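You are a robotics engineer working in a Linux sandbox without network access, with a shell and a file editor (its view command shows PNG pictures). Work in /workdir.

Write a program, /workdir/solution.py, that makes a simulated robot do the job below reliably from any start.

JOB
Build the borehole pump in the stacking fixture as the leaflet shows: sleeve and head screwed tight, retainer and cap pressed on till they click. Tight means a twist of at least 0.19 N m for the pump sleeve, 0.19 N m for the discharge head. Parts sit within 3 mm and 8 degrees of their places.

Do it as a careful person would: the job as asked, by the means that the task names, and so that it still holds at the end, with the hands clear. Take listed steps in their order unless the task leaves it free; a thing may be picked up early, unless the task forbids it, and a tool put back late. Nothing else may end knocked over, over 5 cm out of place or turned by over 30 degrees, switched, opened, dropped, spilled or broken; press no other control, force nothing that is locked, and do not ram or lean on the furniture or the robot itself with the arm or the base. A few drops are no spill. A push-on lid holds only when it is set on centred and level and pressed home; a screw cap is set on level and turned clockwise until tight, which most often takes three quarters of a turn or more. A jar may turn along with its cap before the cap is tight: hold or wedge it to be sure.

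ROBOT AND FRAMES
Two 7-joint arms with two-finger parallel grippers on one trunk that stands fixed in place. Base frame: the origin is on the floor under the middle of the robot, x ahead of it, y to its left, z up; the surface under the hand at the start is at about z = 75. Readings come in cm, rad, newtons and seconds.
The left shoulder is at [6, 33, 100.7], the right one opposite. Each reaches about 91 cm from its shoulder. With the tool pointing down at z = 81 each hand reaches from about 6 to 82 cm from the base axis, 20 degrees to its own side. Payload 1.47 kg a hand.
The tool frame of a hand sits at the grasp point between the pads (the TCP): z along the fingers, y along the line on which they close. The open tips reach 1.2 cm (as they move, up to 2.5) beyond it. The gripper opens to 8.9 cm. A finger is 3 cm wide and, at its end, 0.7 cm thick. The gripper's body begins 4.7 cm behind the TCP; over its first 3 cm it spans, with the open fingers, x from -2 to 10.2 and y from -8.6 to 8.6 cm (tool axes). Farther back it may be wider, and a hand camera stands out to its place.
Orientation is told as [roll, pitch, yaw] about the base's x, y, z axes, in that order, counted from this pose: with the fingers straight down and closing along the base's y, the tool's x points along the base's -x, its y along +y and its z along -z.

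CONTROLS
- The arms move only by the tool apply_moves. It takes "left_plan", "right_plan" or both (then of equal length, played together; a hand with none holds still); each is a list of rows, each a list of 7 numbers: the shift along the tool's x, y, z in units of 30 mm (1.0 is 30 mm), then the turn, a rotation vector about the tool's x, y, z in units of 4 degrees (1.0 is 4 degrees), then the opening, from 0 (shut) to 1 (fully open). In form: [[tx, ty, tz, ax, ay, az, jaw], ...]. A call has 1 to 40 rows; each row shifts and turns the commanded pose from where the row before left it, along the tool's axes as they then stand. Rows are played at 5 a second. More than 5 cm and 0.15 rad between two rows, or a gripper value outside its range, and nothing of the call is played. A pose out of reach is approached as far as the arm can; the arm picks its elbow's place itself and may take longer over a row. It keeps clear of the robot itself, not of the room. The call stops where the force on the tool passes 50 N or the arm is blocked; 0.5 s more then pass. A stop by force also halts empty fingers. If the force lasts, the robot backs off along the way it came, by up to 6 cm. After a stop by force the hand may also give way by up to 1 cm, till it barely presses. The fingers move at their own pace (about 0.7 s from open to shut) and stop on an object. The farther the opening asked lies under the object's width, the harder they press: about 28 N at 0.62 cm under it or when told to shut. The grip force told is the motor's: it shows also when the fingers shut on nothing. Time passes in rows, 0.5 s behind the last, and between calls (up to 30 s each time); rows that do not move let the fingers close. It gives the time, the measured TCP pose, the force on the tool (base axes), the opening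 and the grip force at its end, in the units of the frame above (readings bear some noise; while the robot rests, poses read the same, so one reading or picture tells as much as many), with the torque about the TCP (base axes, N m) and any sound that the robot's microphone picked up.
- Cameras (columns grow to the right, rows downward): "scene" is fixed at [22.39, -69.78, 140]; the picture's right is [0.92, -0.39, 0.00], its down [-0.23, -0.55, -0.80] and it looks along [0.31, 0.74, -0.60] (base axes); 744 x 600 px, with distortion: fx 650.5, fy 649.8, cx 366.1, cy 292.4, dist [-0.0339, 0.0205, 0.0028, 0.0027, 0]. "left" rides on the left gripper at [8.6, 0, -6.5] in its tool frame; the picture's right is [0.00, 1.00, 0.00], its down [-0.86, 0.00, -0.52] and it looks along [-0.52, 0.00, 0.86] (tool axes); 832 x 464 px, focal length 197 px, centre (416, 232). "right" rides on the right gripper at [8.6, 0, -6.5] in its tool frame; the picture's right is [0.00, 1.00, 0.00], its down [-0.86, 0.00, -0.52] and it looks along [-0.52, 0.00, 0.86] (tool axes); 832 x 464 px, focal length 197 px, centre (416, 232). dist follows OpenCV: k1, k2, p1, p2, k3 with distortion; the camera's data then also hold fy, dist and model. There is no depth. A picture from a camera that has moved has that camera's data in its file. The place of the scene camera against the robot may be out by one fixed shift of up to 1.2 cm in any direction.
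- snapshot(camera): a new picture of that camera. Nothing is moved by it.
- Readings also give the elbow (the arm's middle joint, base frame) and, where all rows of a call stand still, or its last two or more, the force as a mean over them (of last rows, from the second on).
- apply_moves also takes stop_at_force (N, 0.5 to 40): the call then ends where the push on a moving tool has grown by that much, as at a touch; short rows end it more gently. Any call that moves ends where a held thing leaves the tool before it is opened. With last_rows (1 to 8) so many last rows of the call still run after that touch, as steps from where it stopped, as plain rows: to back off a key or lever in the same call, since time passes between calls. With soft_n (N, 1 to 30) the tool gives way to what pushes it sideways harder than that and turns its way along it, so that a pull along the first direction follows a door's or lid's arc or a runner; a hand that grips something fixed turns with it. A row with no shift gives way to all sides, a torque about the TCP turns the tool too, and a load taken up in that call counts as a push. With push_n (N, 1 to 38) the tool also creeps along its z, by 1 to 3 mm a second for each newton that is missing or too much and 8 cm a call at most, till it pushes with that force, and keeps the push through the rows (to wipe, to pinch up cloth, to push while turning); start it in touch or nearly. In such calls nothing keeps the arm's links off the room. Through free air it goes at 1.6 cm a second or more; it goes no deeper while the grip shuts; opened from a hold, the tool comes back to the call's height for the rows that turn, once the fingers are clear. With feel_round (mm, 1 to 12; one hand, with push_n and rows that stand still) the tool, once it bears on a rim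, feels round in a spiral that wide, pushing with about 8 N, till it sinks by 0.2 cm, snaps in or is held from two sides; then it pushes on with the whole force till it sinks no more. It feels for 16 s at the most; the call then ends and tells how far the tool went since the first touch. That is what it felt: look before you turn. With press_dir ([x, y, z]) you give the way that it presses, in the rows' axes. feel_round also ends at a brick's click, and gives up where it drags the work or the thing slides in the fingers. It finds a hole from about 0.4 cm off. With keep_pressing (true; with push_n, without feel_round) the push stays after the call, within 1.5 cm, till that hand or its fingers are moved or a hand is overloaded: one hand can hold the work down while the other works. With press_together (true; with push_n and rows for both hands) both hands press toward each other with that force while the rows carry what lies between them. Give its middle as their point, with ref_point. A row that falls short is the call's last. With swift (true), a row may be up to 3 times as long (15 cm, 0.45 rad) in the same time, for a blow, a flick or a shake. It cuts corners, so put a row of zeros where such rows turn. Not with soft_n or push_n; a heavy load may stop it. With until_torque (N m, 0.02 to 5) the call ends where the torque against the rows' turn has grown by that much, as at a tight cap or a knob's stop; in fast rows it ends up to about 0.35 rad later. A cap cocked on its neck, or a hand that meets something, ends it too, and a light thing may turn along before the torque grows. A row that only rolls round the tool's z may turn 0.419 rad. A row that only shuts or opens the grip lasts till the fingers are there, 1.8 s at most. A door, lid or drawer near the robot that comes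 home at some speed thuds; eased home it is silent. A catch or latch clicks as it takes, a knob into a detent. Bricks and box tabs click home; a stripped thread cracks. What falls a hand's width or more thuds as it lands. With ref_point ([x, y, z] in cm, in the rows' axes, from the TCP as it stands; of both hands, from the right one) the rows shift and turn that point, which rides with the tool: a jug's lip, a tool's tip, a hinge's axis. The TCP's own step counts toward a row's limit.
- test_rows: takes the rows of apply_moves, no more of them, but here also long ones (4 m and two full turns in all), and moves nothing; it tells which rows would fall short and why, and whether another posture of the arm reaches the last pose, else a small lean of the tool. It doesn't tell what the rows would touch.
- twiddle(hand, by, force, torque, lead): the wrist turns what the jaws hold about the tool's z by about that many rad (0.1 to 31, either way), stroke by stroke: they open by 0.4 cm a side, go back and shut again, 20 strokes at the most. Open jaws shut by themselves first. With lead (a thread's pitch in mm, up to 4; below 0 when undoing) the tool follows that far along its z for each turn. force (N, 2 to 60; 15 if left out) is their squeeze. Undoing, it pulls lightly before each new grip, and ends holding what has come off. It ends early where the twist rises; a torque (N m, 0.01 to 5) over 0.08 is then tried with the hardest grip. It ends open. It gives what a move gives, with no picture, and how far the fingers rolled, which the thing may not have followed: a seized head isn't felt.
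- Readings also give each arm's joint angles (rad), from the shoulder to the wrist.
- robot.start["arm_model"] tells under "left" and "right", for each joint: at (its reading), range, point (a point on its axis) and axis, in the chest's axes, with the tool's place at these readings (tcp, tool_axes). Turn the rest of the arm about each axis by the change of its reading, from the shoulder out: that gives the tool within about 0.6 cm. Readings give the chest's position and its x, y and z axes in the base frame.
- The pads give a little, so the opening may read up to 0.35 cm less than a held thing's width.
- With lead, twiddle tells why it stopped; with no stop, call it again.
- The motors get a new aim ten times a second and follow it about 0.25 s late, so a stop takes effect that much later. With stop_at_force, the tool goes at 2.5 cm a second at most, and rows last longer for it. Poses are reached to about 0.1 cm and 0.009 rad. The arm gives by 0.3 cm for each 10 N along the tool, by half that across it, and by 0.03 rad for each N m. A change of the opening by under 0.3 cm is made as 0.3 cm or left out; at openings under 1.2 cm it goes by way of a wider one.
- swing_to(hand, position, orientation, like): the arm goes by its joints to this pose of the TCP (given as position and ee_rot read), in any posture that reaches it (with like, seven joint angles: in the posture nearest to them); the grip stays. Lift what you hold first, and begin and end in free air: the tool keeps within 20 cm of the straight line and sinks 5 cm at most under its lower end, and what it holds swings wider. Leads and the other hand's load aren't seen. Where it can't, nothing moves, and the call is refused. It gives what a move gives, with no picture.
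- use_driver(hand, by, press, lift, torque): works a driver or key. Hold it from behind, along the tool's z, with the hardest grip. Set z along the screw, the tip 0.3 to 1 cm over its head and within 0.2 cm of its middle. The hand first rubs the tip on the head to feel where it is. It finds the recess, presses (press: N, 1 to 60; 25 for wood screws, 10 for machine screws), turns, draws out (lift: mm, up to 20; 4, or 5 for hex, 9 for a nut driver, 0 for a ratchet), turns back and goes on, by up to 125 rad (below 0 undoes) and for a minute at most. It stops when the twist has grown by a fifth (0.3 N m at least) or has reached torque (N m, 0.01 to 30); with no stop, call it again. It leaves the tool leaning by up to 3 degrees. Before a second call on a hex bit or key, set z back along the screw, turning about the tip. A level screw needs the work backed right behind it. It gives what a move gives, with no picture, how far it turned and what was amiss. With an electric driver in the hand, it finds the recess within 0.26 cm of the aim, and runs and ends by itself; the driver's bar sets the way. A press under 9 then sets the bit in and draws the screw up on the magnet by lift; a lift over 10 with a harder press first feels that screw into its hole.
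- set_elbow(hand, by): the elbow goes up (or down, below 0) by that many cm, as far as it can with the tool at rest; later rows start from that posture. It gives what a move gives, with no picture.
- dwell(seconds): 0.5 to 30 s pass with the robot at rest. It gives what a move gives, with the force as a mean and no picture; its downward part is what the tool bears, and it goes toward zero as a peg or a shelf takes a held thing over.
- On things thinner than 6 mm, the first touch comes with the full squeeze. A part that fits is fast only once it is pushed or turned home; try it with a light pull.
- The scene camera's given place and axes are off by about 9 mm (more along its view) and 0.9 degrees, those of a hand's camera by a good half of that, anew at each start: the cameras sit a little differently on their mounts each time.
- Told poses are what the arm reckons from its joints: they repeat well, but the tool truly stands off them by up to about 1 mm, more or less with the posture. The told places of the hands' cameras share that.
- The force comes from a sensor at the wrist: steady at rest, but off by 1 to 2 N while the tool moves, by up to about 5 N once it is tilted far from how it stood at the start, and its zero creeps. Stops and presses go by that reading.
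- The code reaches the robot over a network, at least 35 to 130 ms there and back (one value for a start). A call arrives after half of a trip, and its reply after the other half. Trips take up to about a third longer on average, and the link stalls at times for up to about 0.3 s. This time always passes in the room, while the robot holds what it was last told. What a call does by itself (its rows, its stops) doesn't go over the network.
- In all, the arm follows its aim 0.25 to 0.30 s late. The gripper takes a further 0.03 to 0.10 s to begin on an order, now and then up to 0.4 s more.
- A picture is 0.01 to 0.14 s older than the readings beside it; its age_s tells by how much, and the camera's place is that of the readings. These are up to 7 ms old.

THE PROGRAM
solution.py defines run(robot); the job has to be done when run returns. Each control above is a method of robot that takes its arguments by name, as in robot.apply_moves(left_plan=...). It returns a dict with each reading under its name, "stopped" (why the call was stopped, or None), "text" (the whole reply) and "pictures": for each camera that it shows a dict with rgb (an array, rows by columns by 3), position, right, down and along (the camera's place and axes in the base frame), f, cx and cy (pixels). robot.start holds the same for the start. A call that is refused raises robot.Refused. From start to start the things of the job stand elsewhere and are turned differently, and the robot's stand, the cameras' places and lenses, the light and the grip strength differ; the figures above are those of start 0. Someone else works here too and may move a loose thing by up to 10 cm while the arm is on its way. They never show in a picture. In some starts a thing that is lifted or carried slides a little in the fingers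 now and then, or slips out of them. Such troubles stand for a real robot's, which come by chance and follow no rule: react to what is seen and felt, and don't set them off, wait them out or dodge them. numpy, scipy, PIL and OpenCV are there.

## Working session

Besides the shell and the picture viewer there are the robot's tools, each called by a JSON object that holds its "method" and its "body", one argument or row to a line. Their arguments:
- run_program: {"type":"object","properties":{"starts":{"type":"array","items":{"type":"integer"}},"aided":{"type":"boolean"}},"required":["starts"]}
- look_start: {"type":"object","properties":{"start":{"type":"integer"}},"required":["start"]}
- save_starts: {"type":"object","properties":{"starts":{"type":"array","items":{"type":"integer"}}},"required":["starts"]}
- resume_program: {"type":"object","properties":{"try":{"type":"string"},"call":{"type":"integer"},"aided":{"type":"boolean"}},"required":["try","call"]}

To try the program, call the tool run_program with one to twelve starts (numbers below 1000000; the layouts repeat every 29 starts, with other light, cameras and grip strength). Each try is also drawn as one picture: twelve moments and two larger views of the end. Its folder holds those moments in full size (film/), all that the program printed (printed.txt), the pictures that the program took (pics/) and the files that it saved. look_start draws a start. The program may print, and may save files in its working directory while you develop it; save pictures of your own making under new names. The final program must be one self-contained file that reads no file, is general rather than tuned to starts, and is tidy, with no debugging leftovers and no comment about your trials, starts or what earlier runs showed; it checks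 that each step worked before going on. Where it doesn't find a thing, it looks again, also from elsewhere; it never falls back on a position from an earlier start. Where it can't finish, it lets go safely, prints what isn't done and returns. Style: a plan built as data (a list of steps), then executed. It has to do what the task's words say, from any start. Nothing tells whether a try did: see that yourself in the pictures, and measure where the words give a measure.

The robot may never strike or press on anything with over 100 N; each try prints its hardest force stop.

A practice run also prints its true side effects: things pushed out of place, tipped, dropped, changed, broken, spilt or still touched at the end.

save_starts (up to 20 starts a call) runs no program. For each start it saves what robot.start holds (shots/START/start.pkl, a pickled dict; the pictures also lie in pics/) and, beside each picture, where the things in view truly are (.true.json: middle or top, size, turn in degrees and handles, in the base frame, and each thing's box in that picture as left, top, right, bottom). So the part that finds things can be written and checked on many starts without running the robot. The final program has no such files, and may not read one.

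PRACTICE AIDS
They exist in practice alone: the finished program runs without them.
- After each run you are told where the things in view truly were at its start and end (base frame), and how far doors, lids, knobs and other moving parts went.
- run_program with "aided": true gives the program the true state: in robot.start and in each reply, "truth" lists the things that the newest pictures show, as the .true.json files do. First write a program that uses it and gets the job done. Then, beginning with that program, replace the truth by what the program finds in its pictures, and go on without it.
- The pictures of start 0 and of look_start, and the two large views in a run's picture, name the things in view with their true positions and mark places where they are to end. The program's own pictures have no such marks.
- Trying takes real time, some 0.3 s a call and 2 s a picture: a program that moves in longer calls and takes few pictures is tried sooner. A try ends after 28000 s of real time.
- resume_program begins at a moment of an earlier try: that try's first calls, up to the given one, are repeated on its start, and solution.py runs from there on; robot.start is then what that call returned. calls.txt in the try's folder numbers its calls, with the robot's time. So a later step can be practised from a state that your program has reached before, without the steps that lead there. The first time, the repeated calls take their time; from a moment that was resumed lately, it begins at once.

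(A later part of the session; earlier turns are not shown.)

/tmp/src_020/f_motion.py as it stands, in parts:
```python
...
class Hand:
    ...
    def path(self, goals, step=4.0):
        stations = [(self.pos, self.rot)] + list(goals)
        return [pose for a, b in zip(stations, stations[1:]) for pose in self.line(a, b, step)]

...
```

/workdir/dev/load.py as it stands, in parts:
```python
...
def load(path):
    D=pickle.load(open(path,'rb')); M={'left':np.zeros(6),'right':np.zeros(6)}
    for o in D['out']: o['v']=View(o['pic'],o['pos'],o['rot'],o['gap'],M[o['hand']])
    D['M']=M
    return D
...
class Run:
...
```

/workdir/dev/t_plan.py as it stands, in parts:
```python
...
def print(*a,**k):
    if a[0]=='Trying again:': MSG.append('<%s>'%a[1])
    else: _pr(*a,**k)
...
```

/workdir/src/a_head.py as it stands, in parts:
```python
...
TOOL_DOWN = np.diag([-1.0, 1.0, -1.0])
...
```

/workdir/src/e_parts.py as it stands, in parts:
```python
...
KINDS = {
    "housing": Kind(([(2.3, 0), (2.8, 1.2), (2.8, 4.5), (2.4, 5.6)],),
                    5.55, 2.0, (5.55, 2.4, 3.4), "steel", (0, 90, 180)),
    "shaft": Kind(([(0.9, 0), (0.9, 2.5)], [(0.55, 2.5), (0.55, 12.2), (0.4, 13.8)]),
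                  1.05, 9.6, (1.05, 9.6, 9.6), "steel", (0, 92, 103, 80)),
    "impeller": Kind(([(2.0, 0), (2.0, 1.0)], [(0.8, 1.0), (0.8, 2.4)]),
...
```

View /workdir/view/a.png

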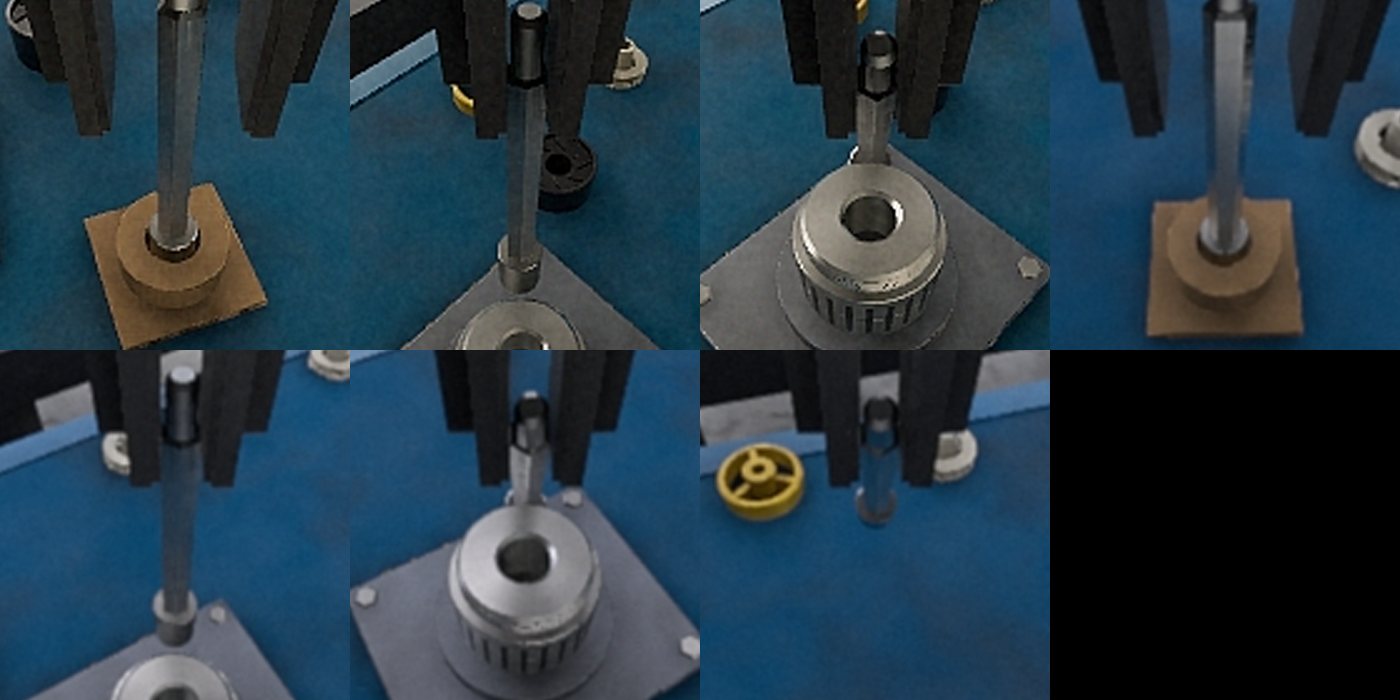

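```bash
cd /workdir && cat dev/slides.py; cat > dev/slides2.py <<'E'
# true slides of held parts: change of the part's true centre in the tool frame from call to call
exec(open('/workdir/dev/load.py').read())
import collections
N=collections.Counter()
for d in sorted(glob.glob('/workdir/runs/01[5-9]_*')+glob.glob('/workdir/runs/02*')):
    if not os.path.exists(d+'/replies.pkl'): continue
    name=os.path.basename(d)
    if len(sys.argv)>1 and not any(name.startswith(a) for a in sys.argv[1:]): continue
    r=Run(name); closes={int(l[1:].split()[0]) for l in r.log if 'closed gap' in l}
    for n in sorted(closes):
        nm,kw,q=r.R[n]; h='left' if 'left_plan' in kw else 'right'
        def pose(q): return np.array(q[h+'_position']),Rotation.from_euler('xyz',q[h+'_ee_rot']).as_matrix()@TOOL_DOWN
        if not q.get('truth'): continue
        p,R=pose(q); t=min(q['truth'],key=lambda t:np.linalg.norm(np.array(t['centre'])-p-R[:,2]*2) if t['name'].split()[-1] in KINDS and 'block' not in t['name'] else 99)
        loc0=(np.array(t['centre'])-p)@R; gap=q[h+'_finger_gap']; N[t['name']]+=1; last=loc0; t0=q['time_s']; tilt0=t.get('tilt')
        for m in range(n+1,min(n+6,len(r.R))):
            nm,kw,q=r.R[m]
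            if isinstance(q,str) or nm=='snapshot': continue
            if nm!='apply_moves' or kw.get('stop_at_force') or q[h+'_finger_gap']>gap+0.4 or q[h+'_finger_gap']<0.3*gap: break
            p,R=pose(q); c=[u for u in q.get('truth',[]) if u['name']==t['name']]
            if not c: continue
            u=min(c,key=lambda u:np.linalg.norm((np.array(u['centre'])-p)@R-last)); loc=(np.array(u['centre'])-p)@R
            if 0.25<np.linalg.norm(loc-last)<6: print(name,m,'+%d'%(m-n),t['name'],'%.0fs'%(q['time_s']-t0),'tool',(loc-last).round(2),'world',(R@(loc-last)).round(2),'tilt',tilt0,u.get('tilt'),'gap',gap,q[h+'_finger_gap'])
            last=loc
print(N)
E
python3 dev/slides2.py | sort -k5,5 | cut -c1-170
```

```text
exec(open('/workdir/dev/load.py').read())
for d in sorted(sum((glob.glob('/workdir/runs/%s_start*'%a) for a in sys.argv[1:]),[])):
    r=Run(d.split('/')[-1]); last={}
    for i,(n,kw,rep) in enumerate(r.R):
        if isinstance(rep,str) or n!='apply_moves' or not rep.get('truth'): continue
        h='left' if 'left_plan' in kw else 'right'
        if kw[h+'_plan'][-1][6]>0 or rep[h+'_finger_gap']<0.5: last.pop(h,None); continue
        pos=np.array(rep[h+'_position']); rot=Rotation.from_euler('xyz',rep[h+'_ee_rot']).as_matrix()@TOOL_DOWN
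        t=min(rep['truth'],key=lambda t:np.linalg.norm(t['centre']-pos) if h not in last else t['name']!=last[h][0] or np.linalg.norm(pos+rot@last[h][1]-t['centre'])/10)
        loc=(t['centre']-pos)@rot
        if h in last and last[h][0]==t['name'] and 0.27<np.linalg.norm(loc-last[h][1])<3:
            print(d[-11:],i,t['name'].split()[-1],'d',(loc-last[h][1]).round(2),'down in tool',(-rot[2]).round(2),'was',last[h][2].round(2),'touch' if rep['stopped'] else '','z %.1f'%pos[2],'gap',rep[h+'_finger_gap'])
        last[h]=(t['name'],loc,-rot[2])
020_start19 266 +2 top bearing 5s tool [ 0.18 -0.17 -0.05] world [0.24 0.05 0.05] tilt 0 0 gap 4.81 4.81
017_start11 207 +2 stage diffuser 5s tool [-0.05  0.05  0.36] world [-0.   -0.07 -0.36] tilt 0 1 gap 4.76 4.76
018_start2 176 +2 stage diffuser 4s tool [-0.05 -0.03  0.51] world [-0.06 -0.01 -0.51] tilt 0 2 gap 4.76 4.76
020_start24 229 +2 stage diffuser 4s tool [-0.03 -0.03  0.37] world [-0.04  0.01 -0.37] tilt 0 1 gap 4.75 4.75
022_start33 242 +1 stage diffuser 1s tool [0.01 0.08 0.27] world [-0.01 -0.08 -0.27] tilt 1 2 gap 4.76 4.76
022_start54 250 +4 stage diffuser 7s tool [-0.34  0.09  0.3 ] world [-0.08 -0.15 -0.43] tilt 0 3 gap 4.76 4.76
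Counter({'stage impeller': 181, 'stage diffuser': 180, 'discharge head': 141, 'pump sleeve': 140, 'intake housing': 76, 'pump shaft': 69, 'top bearing': 53, 'outlet cap':
016_start11 132 +2 discharge head 6s tool [-0.07 -0.05  0.32] world [-0.08  0.03 -0.32] tilt 0 1 gap 4.0 4.0
017_start6 415 +2 discharge head 5s tool [-0.06 -0.06  0.82] world [-0.09  0.02 -0.82] tilt 0 0 gap 3.97 3.9
018_start11 288 +2 discharge head 5s tool [-0.03 -0.02  0.5 ] world [ 0.01  0.03 -0.5 ] tilt 0 0 gap 4.0 4.0
018_start2 380 +1 discharge head 2s tool [0.02 0.05 2.96] world [-0.03 -0.06 -2.96] tilt 0 0 gap 4.0 1.88
019_start20 279 +2 discharge head 7s tool [-0.05  0.09  0.37] world [-0.05 -0.09 -0.37] tilt 0 1 gap 3.96 3.92
020_start0 508 +1 discharge head 2s tool [-0.   -0.02  3.04] world [-0.    0.02 -3.04] tilt 0 0 gap 3.99 1.77
016_start27 138 +1 intake housing 2s tool [-0.06 -0.08  3.43] world [-0.06  0.05 -3.43] tilt 0 0 gap 5.59 4.81
020_start9 110 +4 intake housing 17s tool [ 1.06 -0.02  1.64] world [-0.01  0.02 -1.95] tilt 90 90 gap 5.59 5.59
017_start10 222 +2 stage impeller 6s tool [ 0.23 -0.13  0.01] world [0.22 0.11 0.11] tilt 0 1 gap 1.59 1.59
017_start7 88 +2 stage impeller 4s tool [-0.29  0.04  0.15] world [-0.16 -0.03 -0.28] tilt 0 3 gap 1.56 1.56
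020_start26 458 +2 valve poppet 4s tool [0.01 0.03 0.25] world [ 0.02 -0.02 -0.25] tilt 1 0 gap 1.2 1.15
022_start38 343 +2 valve poppet 5s tool [ 0.04 -0.03  0.41] world [ 0.01  0.05 -0.41] tilt 0 0 gap 1.16 1.16
020_start26 475 +2 valve retainer 5s tool [0.06 0.03 0.47] world [ 0.07 -0.   -0.47] tilt 1 1 gap 3.55 3.52
018_start11 72 +1 pump shaft 1s tool [-0.06  0.05  2.5 ] world [-0.04 -0.07 -2.5 ] tilt 0 0 gap 1.12 0.81
021_start5 74 +2 pump shaft 11s tool [0.18 0.04 0.24] world [0.18 0.23 0.03] tilt 95 6 gap 1.15 1.15
022_start38 68 +1 pump shaft 1s tool [0.06 0.09 1.78] world [ 0.03 -0.1  -1.78] tilt 0 0 gap 1.0 1.0
022_start38 71 +4 pump shaft 6s tool [-1.15  0.02 -0.17] world [-0.83  0.79  0.2 ] tilt 0 15 gap 1.0 1.0
022_start38 72 +5 pump shaft 7s tool [-0.26  0.04 -0.05] world [-0.21  0.15  0.06] tilt 0 18 gap 1.0 1.0
022_start57 64 +1 pump shaft 1s tool [0.03 0.02 2.24] world [ 0.03 -0.02 -2.24] tilt 0 0 gap 1.01 1.01
022_start57 67 +4 pump shaft 6s tool [-1.44 -0.04 -0.15] world [-1.23  0.75  0.14] tilt 0 16 gap 1.01 1.01
017_start1 397 +2 pump sleeve 7s tool [0.31 0.05 0.03] world [ 0.19 -0.05 -0.24] tilt 90 179 gap 5.39 5.39
017_start6 28 +4 pump sleeve 10s tool [-0.    0.07 -0.31] world [-0.09 -0.29  0.07] tilt 90 6 gap 5.41 5.41
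018_start2 281 +1 pump sleeve 2s tool [ 1.21 -0.02  3.47] world [-0.18 -0.16 -3.67] tilt 90 90 gap 5.36 4.44
018_start2 334 +2 pump sleeve 6s tool [0.23 0.13 0.34] world [ 0.07 -0.11 -0.41] tilt 180 96 gap 5.4 5.4
018_start4 35 +2 pump sleeve 13s tool [-0.3  -0.01  0.06] world [-0.09 -0.03 -0.29] tilt 90 177 gap 5.4 5.4
020_start19 387 +2 pump sleeve 8s tool [-0.26  0.04 -0.01] world [ 0.14 -0.16  0.15] tilt 180 90 gap 5.43 5.41
020_start23 449 +1 pump sleeve 1s tool [-2.43 -0.04  1.86] world [-0.34 -0.25 -3.03] tilt 90 90 gap 5.4 5.36
020_start23 501 +2 pump sleeve 5s tool [0.01 0.07 0.25] world [ 0.04 -0.05 -0.25] tilt 0 0 gap 5.4 5.4
020_start24 466 +2 pump sleeve 5s tool [-0.07  0.08  0.29] world [-0.02 -0.11 -0.29] tilt 0 0 gap 5.4 5.4
022_start38 36 +2 pump sleeve 9s tool [-0.15  0.21 -0.11] world [-0.25 -0.04 -0.11] tilt 90 0 gap 5.36 5.36
022_start48 254 +2 pump sleeve 14s tool [ 0.39 -0.05  0.35] world [ 0.05  0.02 -0.52] tilt 90 4 gap 5.44 5.4
022_start57 384 +2 pump sleeve 6s tool [ 0.24  0.06 -0.09] world [ 0.23  0.06 -0.1 ] tilt 90 0 gap 5.44 5.44
```

```bash
cd /workdir && ls && wc -l src/*.py && cat build.sh && ls tries 2>/dev/null | tail -30
```

```text
build.sh
dev
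pics
runs
shots
solution.py
src
start0
view
    50 src/a_head.py
   106 src/b_view.py
   187 src/c_survey.py
   184 src/d_fit.py
    53 src/d_shapes.py
   191 src/e_parts.py
   307 src/f_motion.py
   180 src/g_bench.py
    48 src/h_plan.py
   190 src/i_scout.py
   238 src/j_handler.py
   293 src/k_builder.py
  2027 total
#!/bin/bash
# usage: build.sh [final | extra dev files]
cd /workdir
if [ "$1" = final ]; then cat src/*.py > solution.py; else cat src/*.py dev/z_debug.py "$@" > solution.py; fi
python3 -c "import ast,sys; exec(compile(open('solution.py').read(),'solution.py','exec'),{'__name__':'x'})" && wc -l solution.py
```

```bash
cd /workdir && cat src/j_handler.py
```

```text
# ---------------------------------------------------------------- picking up and setting down

RELEASES = (0.79, 0.58, -1.05, 1.05, -0.79, -1.3, 1.3, -1.57, 1.57)    # leans of the tool when it has turned a part
QUARTER = np.radians(92)                                               # the most that one grasp turns a part
CROSSWISE = (-1.3, -1.57, 1.3, -1.05, 1.05, 1.57, 0.79)                # leans that take a lying shaft to its seat


def pose_for(load, spot, spin, tilt=0.0):
    """The tool's pose that holds its load over a spot, upright or tilted so that the tool leans less."""
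    rot = turn(spin * UP) @ load.rot.T
    rot = rot @ turn([0, np.sign(lean_of(rot)) * tilt, 0])
    held = Part(load.kind, rot @ load.pos, rot @ load.rot)
    short = held.spot[2] + 0.15 - lowest(np.zeros(3), rot, hand_boxes(held.width)[len(HAND_BODY):])
    return spot - held.spot + max(short, 0) * (spot[2] < BENCH_Z + 0.5) * UP, rot


def squared(load):
    """A load as the pads set it: with its axis midway between them."""
    axis = load.rot[:, 2]
    rot = turn(np.cross(axis, axis * [1, 0, 1])) @ load.rot
    return Part(load.kind, load.pos * [1, 0, 1], rot)


def release_tilt(load):
    """The least tilt at which the hand can let its load go on the bench, so that it rights itself or lies."""
    rights = 0.75 * np.arctan2(load.size.outline[0, 0], load.size.height / 2)
    for tilt in [*np.arange(0, rights, 0.05), *np.radians(load.size.rests[1:])]:
        if lowest(*pose_for(load, BENCH_Z * UP, 0.0, tilt), HAND_BODY) > BENCH_Z + 0.45:
            return tilt
    return np.pi


def righting(part):
    """The tilt to which one grasp can bring a part, and the leans against its axis that do so."""
    goal = max(0.0, part.tilt - QUARTER)
    goal = np.pi / 2 if goal > 1.1 else goal
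    return goal, Step.leans if part.upright else [np.sign(lean) * (goal + abs(lean)) for lean in RELEASES]


class Handler(Scout):
    """Takes parts up and stands them down."""

    def base(self, hand, step):
        """The place on the bench over which a step is done."""
        return self.bench.parts(step.onto)[0].pos if step.on_bench else self.axis[hand]

    def placing(self, hand, load, spot, rise, spins=SPINS, tilt=0.0):
        """The best spin with which the hand can lower its load onto a spot from this height, or None."""
        around, stack = self.bench.surroundings(), self.bench.stack()
        fingers = hand_boxes((load.size.width if tilt == 0 and load.rot[2, 2] < -0.7 else load.size.band[0]) + 2)
        in_fixture = np.linalg.norm((spot - self.bench.fixture.pos)[:2]) < 2
        boxes, cramped = np.vstack([fingers, load.boxes()]) if tilt else fingers, None
        poses = {spin: pose_for(load, spot, spin, tilt) for spin in spins}
        for spin in sorted(spins, key=lambda spin: abs(hand.chain.twist(*poses[spin]) - np.pi)):
            pos, rot = poses[spin]
            if all(hand.reaches(pos + up * UP, rot, around) for up in (rise, 0)):
                room = min(headroom(pos, rot, boxes, around), 4 * headroom(pos, rot, HAND_BODY if in_fixture else boxes, stack))
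                if room > 1.2:
                    return spin
                if room > 0.4 and cramped is None:
                    cramped = spin
        return cramped

    def choose(self, parts, leans, serves):
        """The best hand, part and grip for a grasp that serves its purpose, or None."""
        options, verdicts = [], {}
        for part in parts:
            for rank, lean in enumerate(leans):
                for grip in part.grips(lean):
                    pos, rot = part.grasp(*grip)
                    if rot[2, 2] > -0.2 or lowest(pos, rot, HAND_BODY) < BENCH_Z + 0.45:
                        continue
                    for hand in self.hands:
                        across = max(0.0, hand.chain.side * (self.bench.fixture.pos[1] - pos[1]))
                        failed = sum(np.linalg.norm(rotvec_of(rot.T @ old)) < 0.5 for old in part.tried)
                        cost = 2 * rank + 3 * grip[2] + across / 6 + abs(hand.chain.twist(pos, rot) - np.pi) \
                            + (hand is not self.active) + 3 * failed
                        options.append((cost, hand, part, grip, pos, rot))
        options.sort(key=lambda option: option[0])
        obstacles = {part: self.bench.obstacles(part) for part in parts}
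        for margin in (1.2, 0.6, 0.1):
            for _, hand, part, grip, pos, rot in options:
                if verdicts.get((hand, grip[1:])) is False \
                        or headroom(pos, rot, hand_boxes(part.width + 2), obstacles[part]) < margin \
                        or not all(hand.reaches(pos + up * UP, rot, obstacles[part]) for up in (0, 8)):
                    continue
                verdicts[hand, grip[1:]] = serves(hand, Part(part.kind, (part.pos - pos) @ rot, rot.T @ part.rot))
                if verdicts[hand, grip[1:]]:
                    return hand, part, grip
        return None

    def choose_for(self, step, parts):
        """The best grasp that takes one of these parts straight to its seat, or None."""
        def serves(hand, load):
            seat = self.base(hand, step) + step.seat * UP
            return self.placing(hand, load, seat, step.entry + 2 - step.seat) is not None

        return self.choose([part for part in parts if part.upright], step.leans, serves) \
            or self.choose([part for part in parts if part.lying and part.kind == "shaft"], CROSSWISE, serves)

    def handy(self, part, step):
        """Whether a part could be taken from where it rests, for its step or to be stood up."""
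        if part.upright or part.kind == "shaft":
            return self.choose_for(step, [part]) is not None
        return self.choose([part], righting(part)[1], lambda hand, load: True) is not None

    def free_spots(self, hand, load, step, home=None):
        """Clear places of the bench where the hand can let its load go, the handy ones first: (spot, spin, tilt)."""
        middle, obstacles, tilt = self.bench.fixture.pos, self.bench.obstacles(), release_tilt(load)
        spots = middle + box_corners(np.arange(-17, 12, 2.0), np.arange(-44, 45, 2.0), [0])
        low = obstacles[obstacles[:, 2] < BENCH_Z + 22][::2, :2]
        rooms = np.array([np.linalg.norm(low - spot[:2], axis=1).min() for spot in spots])
        costs = np.linalg.norm(spots - middle - [-6, hand.chain.side * 18, 0], axis=1) - 4 * np.minimum(rooms, 11)
        best, awkward = [home] * (home is not None), []
        for index in np.argsort(costs):
            if len(best) < 50 and rooms[index] > load.size.radius + 2 \
                    and all(np.linalg.norm(spots[index] - spot) > 4.5 for spot in best):
                best.append(spots[index])
        for spot in best:
            for spins in [SPINS] if tilt == 0 else sorted(SPINS.reshape(-1, 3), key=lambda spins: abs(
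                    hand.chain.twist(*pose_for(load, spot, spins[1], tilt)) - np.pi)):
                spin = self.placing(hand, load, spot, 8, spins, tilt)
                if spin is not None:
                    held = Part(load.kind, spot, pose_for(load, spot, spin, tilt)[1] @ load.rot)
                    if self.handy(Part.resting(load.kind, spot, tilt, held.yaw), step):
                        yield spot, spin, tilt
                    else:
                        awkward.append((spot, spin, tilt))
        yield from awkward

    def foot_key(self, hand, part):
        """How far the housing's frame has to be turned for x to face a flat of its foot."""
        target = part.pos + 0.6 * UP
        views = self.glance(hand, target, np.pi, 0.52, 0.45, (20,), 2.0) \
            or self.glance(hand, target, np.pi, 0.6, 0.35, (27,), 2.0)
        for view in views:
            self.confirm(part, view)
        return foot_angle(part, views)

    def pick(self, step, hand, part, grip):
        self.use(hand)
        key = self.foot_key(hand, part) if part.kind == "housing" and part.upright else 0.0
        hand.opening = min(part.width + 2, FULL_GAP)
        pos, rot = part.grasp(*grip)
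        part.tried.append(rot)
        rise = (max(BENCH_Z + 6.5, part.top + 1.5) - lowest(pos, rot, hand_boxes(part.width))) * UP
        self.travel(hand, pos + rise, rot)
        self.confirm(part, self.look(hand))
        pos, rot = part.grasp(*grip)
        try:
            if hand.move(pos + rise, rot) or hand.move(pos, step=0.5, rest=1, stop_at_force=8):
                raise Setback("the fingers met something on their way down to the %s" % part.kind)
            view = self.look(hand)
            self.confirm(part, view, 4)
            if part.kind == "impeller" and part.upright:
                key = bore_angle(part, [view])
            self.close(hand, part)
        except Setback:
            hand.grip(part.width + 2)
            hand.move(hand.pos + rise)
            if len(part.tried) > 1 and part in self.bench.loose:
                self.bench.forget(part, dropped=True)
            raise
        if part.kind == "shaft":
            key = np.arctan2(*(hand.at_rot[:, 1] @ part.rot)[1::-1])
        self.bench.loose.remove(part)
        hand.hold(part.moved(np.r_[0, 0, 0, key * part.rot[:, 2]]))
        hand.load, hand.load_gap, hand.origin, hand.errand = squared(hand.load), hand.gap, part, step
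        on_stack = np.linalg.norm((part.pos - self.bench.fixture.pos)[:2]) < 2
        hand.move(hand.pos + max(3, on_stack * (self.bench.top() + 1 - part.pos[2])) * UP, step=1.0)

    def close(self, hand, part):
        hand.grip(0)
        if part.kind == "shaft" and part.upright and 0.06 < hand.gap - part.width < 0.4:
            hand.grip(part.width + 1)
            hand.move(hand.pos, turn(0.35 * UP) @ hand.rot)
            hand.grip(0)
        if abs(hand.gap - part.width) > 0.35:
            raise Setback("the fingers did not close on the %s" % part.kind)

    def check_load(self, hand, view):
        """Takes from a view how the part sits in the fingers."""
        held, blockers = hand.held(), [self.bench.fixture] + self.bench.blockers()
        frame = dict(axes=hand.at_rot, pivot=hand.at + hand.at_rot[:, 2])
        firm, loose = (0.12, 0.06, 0.1, 0.004, 0.02, 0.004), (0.5, 0.06, 0.5, 0.004, 0.15, 0.004)
        slid = Part(held.kind, held.pos - 0.45 * UP, held.rot)
        fits = [(*fit(guess, [view], spreads, reach, blockers, **frame), doubt)
                for guess, spreads, reach, doubt in ((held, firm, 3, 0.0), (slid, firm, 3, 0.12), (held, loose, 14, 0.27))]
        hand.hold(max(fits, key=lambda one: one[1] - one[2])[0])

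    def let_go(self, hand, clear):
        """Opens the fingers and lifts them to a height."""
        hand.load = None
        hand.grip(max(hand.gap + 1.6, hand.opening))
        hand.move(hand.pos + max(0.5, clear - lowest(hand.pos, hand.rot, hand.boxes())) * UP, step=1.5, rest=1)

    def set_down(self, hand, home=None):
        """Lets the held part go on a clear place of the bench, as upright as the grasp allows.

        Returns the height at which it seemed to be when it touched down.
        """
        for place in islice(self.free_spots(hand, hand.load, hand.errand, home), 12):
            pos, rot = pose_for(hand.load, *place)
            views = self.look_from(hand, [(pos + 4 * UP, rot)])
            if views:
                break
        else:
            raise Trouble("there is no place to put the %s" % hand.load.kind)
        self.check_load(hand, views[0])
        pos, rot = pose_for(hand.load, *place)
        spare = lowest(pos, rot, hand_boxes(hand.gap)) - BENCH_Z - 0.1
        hand.move(pos + 1.0 * UP, rot, step=1.0, rest=1)
        hand.move(pos - np.clip(spare, 0, 0.8) * UP, step=0.12, stop_at_force=5)
        held, tilt = hand.held(), place[2]
        stays = tilt == 0 or (held.lying and held.size.height > 4 * held.size.radius)
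        part = Part.resting(held.kind, self.bench.on_floor(held.spot), tilt * stays, held.yaw)
        self.let_go(hand, part.top + 1.5)
        self.bench.loose.append(part)
        if not stays:
            self.bench.forget(part, dropped=True)
        return held.spot[2] - part.spot[2]

    def restand(self, step, parts):
        """Stands one of these parts on a clear place, turned toward upright. Returns whether there was a way."""
        for part in sorted(parts, key=lambda part: part.tilt):
            either_end = part.kind == "sleeve" and part.lying and not self.bench.sleeve_proved
            for tilt, leans in (righting(part), (part.tilt, [part.tilt + lean for lean in Step.leans])):
                choice = self.choose([part] + [part.reversed()] * either_end, leans, lambda hand, load:
                                     release_tilt(load) < tilt + 0.1 and any(self.free_spots(hand, load, step)))
                if choice:
                    hand, chosen, grip = choice
                    part.become(chosen)
                    self.pick(step, hand, part, grip)
                    self.set_down(hand)
                    return True
        return False
```

```bash
cd /workdir && cat src/k_builder.py
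```

```text
# ---------------------------------------------------------------- building

SIXTH = np.pi / 3


class WayIn:
    """Weighs where the way in lies, as a change of x, y and spin, from the touches that did not find it."""

    def __init__(self, around, key, centred):
        shifts = [0.0] if centred else np.arange(-0.51, 0.52, 0.03)
        spins = np.radians(np.arange(-30, 30, 1.5)) if key else [0.0]
        grid = np.stack(np.meshgrid(shifts, shifts, spins, indexing="ij"), -1)
        self.prior = (1 + (grid[..., :2] ** 2).sum(-1) / 0.14 ** 2) ** -2 / (1 + (grid[..., 2] * key / 0.08) ** 2)
        self.guesses, self.key, self.centred = grid + around, key, centred
        self.misfits, self.heights = [], []

    def misfit(self, place):
        off = self.guesses - place
        return np.hypot(off[..., 0], off[..., 1]) * (not self.centred) + self.key * np.abs(wrap(off[..., 2], SIXTH))

    def note(self, aimed, touched, height):
        self.misfits.append(self.misfit(touched))
        self.heights.append(height)
        self.prior = self.prior * (0.03 + ramp(np.minimum(self.misfit(aimed), self.misfits[-1]), 0.03, 0.11))

    def best(self):
        """The likeliest place. On a chamfer, a touch is the deeper the nearer it is to the way in."""
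        misfits, heights = np.array(self.misfits), np.reshape(self.heights, (-1, 1, 1, 1))
        agreement = 0.0
        for slope in (0, 1, 2):
            floors = heights - slope * np.minimum(misfits, 0.25)
            agreement = agreement + np.prod(1 / (1 + ((floors - floors.mean(0)) / 0.08) ** 2), 0)
        weights = ndimage.gaussian_filter(self.prior * agreement, 1.0, mode="nearest")
        return self.guesses[np.unravel_index(weights.argmax(), weights.shape)]


class Builder(Handler):
    """Carries out the steps of the plan."""

    def fetch(self, step):
        """Takes up a part so that it can go to its seat; if need be it first stands it up or in a better place."""
        for _ in range(9):
            parts = self.seek(step.kind)
            if step.trial and parts[0].upright and not self.bench.sleeve_proved:
                self.try_out(step.trial)
                continue
            choice = self.choose_for(step, parts)
            if choice:
                self.pick(step, *choice)
                return choice[0]
            if not (self.restand(step, parts) or self.clear_around(parts[0])):
                break
        raise Trouble("the %s cannot be taken hold of" % step.kind)

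    def clear_around(self, part):
        """Moves away the nearest of the loose parts that hem this one in. Returns whether there was one to move."""
        gaps = {other: cdist(other.surface(), part.surface()).min() for other in self.bench.loose
                if other is not part and not self.bench.in_block(other)}
        return any(self.restand(STEP_OF[other.kind], [other]) for other in sorted(gaps, key=gaps.get) if gaps[other] < 7)

    def try_out(self, trial):
        """Rests the head in the standing sleeve: how deep it sinks tells which end is up."""
        hand = self.fetch(trial)
        home = self.bench.on_floor(hand.origin.spot) if hand.origin.spot[2] < BENCH_Z + 1.5 else None
        self.insert(hand, trial)
        height = self.height_of_load(hand)
        hand.move(hand.pos + 3 * UP, step=0.3)
        over = height - self.set_down(hand, home) - trial.seat
        if 0.1 < abs(over) < 0.45 and self.bench.parts(trial.onto):
            sleeve = self.bench.parts(trial.onto)[0]
            sleeve.become(sleeve if over > 0 else sleeve.reversed())
            self.bench.sleeve_proved = True

    def height_of_load(self, hand):
        self.check_load(hand, self.look(hand))
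        return hand.held().pos[2] - BENCH_Z

    def sight_mouth(self, hand, step, view):
        """Where the axis of the part that takes the held one passes the height of entry."""
        if step.on_bench:
            self.confirm(self.bench.parts(step.onto)[0], view, blockers=[hand.held()])
        axis = self.base(hand, step)
        if not step.on_bench and step.onto != "shaft":
            built = self.bench.last(step.onto)
            target, blockers = Part(built.kind, np.r_[axis[:2], built.pos[2]], built.rot), self.bench.blockers(built)
            fitted, support = fit(target, [view], (0.1, 0.1, 0.05, 0, 0, 0), 4, blockers + [hand.held()])
            if support < 0.22 and Sighting(view, target, blockers + [hand.held()]).share > 0.3:
                raise Trouble("the %s is no longer in its place" % step.onto)
            axis = fitted.pos if support > 0.6 else axis
        return np.r_[axis[:2], BENCH_Z + step.entry]

    def bring(self, hand, foot, spin, within=0.04):
        """Moves the held part upright to a place, till the measured pose bears that out."""
        hand.move(*pose_for(hand.load, foot, spin), step=1.0, rest=1)
        for _ in range(2):
            miss = foot - hand.held().pos
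            if np.linalg.norm(miss[:2]) < within:
                break
            hand.move(hand.pos + miss, rest=1)

    def line_up(self, hand, step):
        """Brings the held part over its seat. Returns its spin and the place where it is to enter."""
        base, spins = self.base(hand, step), self.key_angle + SIXTH * np.arange(6) if step.key else SPINS
        spin = self.placing(hand, hand.load, base + step.seat * UP, step.entry + 2 - step.seat, spins)
        if spin is None:
            raise Setback("the %s cannot be brought to its seat as it is held" % step.kind)
        pos, rot = pose_for(hand.load, base + (step.entry + 1.6) * UP, spin)
        obstacles = self.obstacles(hand)
        asides = [pos + shift * heading(yaw_of(rot)) for shift in (3.5, 2.0)]
        self.travel(hand, next((aside for aside in asides if hand.reaches(aside, rot, obstacles)
                                and headroom(aside, rot, hand.boxes(), obstacles) > 0.8), pos), rot)
        view = self.look(hand)
        self.check_load(hand, view)
        mouth = self.sight_mouth(hand, step, view)
        hand.move(*pose_for(hand.load, mouth + 1.6 * UP, spin), step=1.5)
        self.bring(hand, mouth + 0.5 * UP, spin)
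        return spin, mouth

    def lower(self, hand, stations):
        """Lowers the held part through (foot, step) stations till it touches. Returns the foot's height."""
        offset, poses, start = hand.pos - hand.held().pos, [], (hand.pos, hand.rot)
        for foot, step in stations:
            if foot[2] + offset[2] < start[0][2]:
                poses += hand.line(start, (foot + offset, hand.rot), step)
                start = poses[-1]
        hand.play(poses, stop_at_force=6)
        return hand.held().pos[2] - BENCH_Z

    def insert(self, hand, step):
        """Lowers the held part onto its seat, feeling for the way in where it is held up."""
        spin, mouth = self.line_up(hand, step)
        seat, change, way = np.r_[mouth[:2], BENCH_Z + step.seat], np.zeros(3), None
        narrow = mouth - min(2.2 if step.onto == "shaft" else 0.8, step.entry - step.seat) * UP
        stations = [(narrow, 0.14), (seat + 0.8 * UP, 0.45), (seat - (step.slack + 0.6) * UP, 0.12)]
        for touch in range(24):
            height = self.lower(hand, [(foot + np.r_[change[:2], 0], pace) for foot, pace in stations])
            believed = hand.held().pos
            if abs(height - step.seat) > step.slack and touch % 6 == 0:
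                height = self.height_of_load(hand)
            guided = step.onto == "shaft" and height < step.seat + 1.3 and touch > 7
            if guided or height < step.seat + step.slack:
                break
            if np.linalg.norm(hand.held().pos - believed) < 0.12:
                if way is None or height < min(way.heights) - 0.45:
                    at_key = abs(height - step.entry + 1.6 * (step.onto == "shaft")) < 0.6
                    way = WayIn(change, step.key * at_key, at_key and step.kind == "impeller")
                way.note(change, np.r_[(hand.held().pos - mouth)[:2], change[2]], height)
                change = way.best()
            hand.move(hand.pos + 0.4 * UP)
            self.bring(hand, np.r_[mouth[:2] + change[:2], BENCH_Z + height + 0.4], spin + change[2], 0.06)
        if not guided and abs(height - step.seat) > step.slack + 0.25 * (height < step.seat):
            hand.move(np.r_[(hand.pos + mouth - hand.held().pos)[:2], hand.pos[2]])
            hand.move(hand.pos + (step.entry + 1.5 - height) * UP, step=1.0)
            raise Setback("the %s does not come to rest on its seat" % step.kind)
        if step.kind == "shaft" or step.key:
            self.key_angle = spin + change[2]

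    def leave(self, hand):
        """Lets the held part go on the stack and lifts the fingers clear. Returns the part."""
        part = hand.held()
        self.let_go(hand, max(self.bench.top(), part.top) + 1.5)
        return part

    def release(self, hand, step):
        """Lets the part go and checks that it sits on its seat."""
        part, seated = self.leave(hand), Part(step.kind, self.axis[hand] + step.seat * UP)
        views = [self.look(hand)]
        fitted, support = fit(seated, views, (0.15, 0.15, 0.1, 0.01, 0.01, 0), 5, self.bench.blockers())
        if not borne_out(fitted, support, views) or fitted.pos[2] > seated.pos[2] + 0.3:
            hand.lost = part
            raise Setback("the %s needs a second look" % step.kind)

    def screw(self, hand, step):
        """Turns the part clockwise till the twist shows it to be tight, and checks that it has gone its turns."""
        part, rolled, tight = hand.held(), 0.0, False
        hand.load = None
        while not tight and rolled < 2 * THREAD:
            angle, stopped = hand.twiddle(24, torque=0.3)
            rolled, tight = rolled + max(angle, 1.0), "torque asked" in stopped
        if tight and rolled < 0.7 * THREAD:
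            hand.twiddle(-rolled - 1)
        self.let_go(hand, part.top + 1.5)
        if not tight or rolled < 0.7 * THREAD:
            hand.lost = part
            raise Setback("the %s has not taken its thread" % step.kind)

    def click(self, hand, step):
        """Presses the part home with the shut fingertips till it is heard to snap in."""
        part = self.leave(hand)
        hand.grip(0)
        over = np.r_[part.middle[:2], part.top + tip_reach(0) + 0.3]
        for force in (28, 36):
            if "snap" not in hand.heard:
                hand.move(over, step=0.5, rest=1)
                hand.press(force)
        hand.move(over + 1.5 * UP, step=0.5)
        if "snap" not in hand.heard:
            hand.lost = part
            raise Setback("the %s has not clicked home" % step.kind)

    def find_on_seat(self, hand, step):
        """The step's part where it stands on or over its seat, or None."""
        base, blockers = self.base(hand, step), self.bench.blockers() + [self.bench.fixture]
        ghost = Part(step.kind, base + min(step.entry, step.seat + 2) * UP)
        views = [self.look(hand)] + self.glances(hand, ghost, 0.8)
        fits = [fit(Part(step.kind, base + height * UP), views, (0.15, 0.15, 0.2, 0.04, 0.04, 0), 3, blockers)
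                for height in np.arange(step.seat - step.sinks, step.entry + 0.3, 0.45)]
        part, support = max(fits, key=lambda one: evidence(one[0], views, blockers))
        return part if borne_out(part, support, views) else None

    def recover(self, hand):
        """Finds out where a part has got to that has left the fingers. Returns whether its step is done."""
        lost, step = hand.lost, hand.errand
        hand.opening = lost.size.radius * 2 + 1
        self.let_go(hand, max(lost.top + 1.5, BENCH_Z + lost.size.height + 3))
        part = None
        if np.linalg.norm(lost.pos - hand.origin.pos) < 4.5:
            part, support = self.bench.sight(hand.origin, [self.look(hand)])
            part = part if support > 0.6 else None
        seated = False
        if part is None and step.kind == lost.kind and (not step.on_bench or self.bench.parts(step.onto)) \
                and np.linalg.norm((lost.pos - self.base(hand, step))[:2]) < 4.5:
            part = self.find_on_seat(hand, step)
            seated = part is not None and step.finish == "release" and not step.on_bench \
                and part.pos[2] < BENCH_Z + step.seat + 0.35
        hand.lost = None
        if part is None:
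            self.bench.loose.append(lost)
            self.bench.forget(lost, dropped=True)
        elif not seated:
            self.bench.loose.append(part)
        return seated

    def make_room(self):
        """Before the stack grows, moves away the parts that it would hem in."""
        bench = self.bench
        for part in [part for part in bench.loose if part.kind not in ("housing", "shaft")]:
            step, distance = STEP_OF[part.kind], np.linalg.norm((part.middle - bench.fixture.pos)[:2])
            if part in bench.loose and distance < (19 if part.lying else 15):
                bench.built = [Part(done.kind, bench.fixture.pos + done.seat * UP) for done in PLAN[:PLAN.index(step)]]
                hemmed = part.lying or not self.handy(part, step)
                bench.built = []
                if hemmed:
                    self.restand(step, [part])

    def build(self, step):
        if self.active.lost is not None and self.recover(self.active):
            return
        if self.active.load is not None:
            self.set_down(self.active)
        if not self.bench.built:
            self.make_room()
        hand = self.fetch(step)
        hand.heard = ""
        self.insert(hand, step)
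        getattr(self, step.finish)(hand, step)

    def carry_out(self, step):
        for _ in range(8):
            try:
                self.build(step)
            except Setback as setback:
                print("Trying again:", setback)
            else:
                self.bench.built.append(Part(step.kind, self.bench.fixture.pos + (step.seat - step.sinks) * UP))
                return
        raise Trouble("the %s could not be fitted" % step.kind)

    def stand_clear(self):
        """Puts down what is still held, and takes the hand away from the work."""
        for _ in range(3):
            try:
                if self.active.load is not None:
                    self.set_down(self.active)
                self.active.opening = FULL_GAP
                return self.park(self.active)
            except (Trouble, Setback, self.robot.Refused) as trouble:
                print("While standing clear:", trouble)


def run(robot):
    builder, done = Builder(robot), 0
    try:
        builder.survey()
        for step in PLAN:
            builder.carry_out(step)
            done += 1
        print("The pump is built.")
    except (Trouble, Setback, robot.Refused) as trouble:
        print("Stopped: %s. Not fitted: %s." % (trouble, ", ".join(step.kind for step in PLAN[done:])))
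    builder.stand_clear()
```

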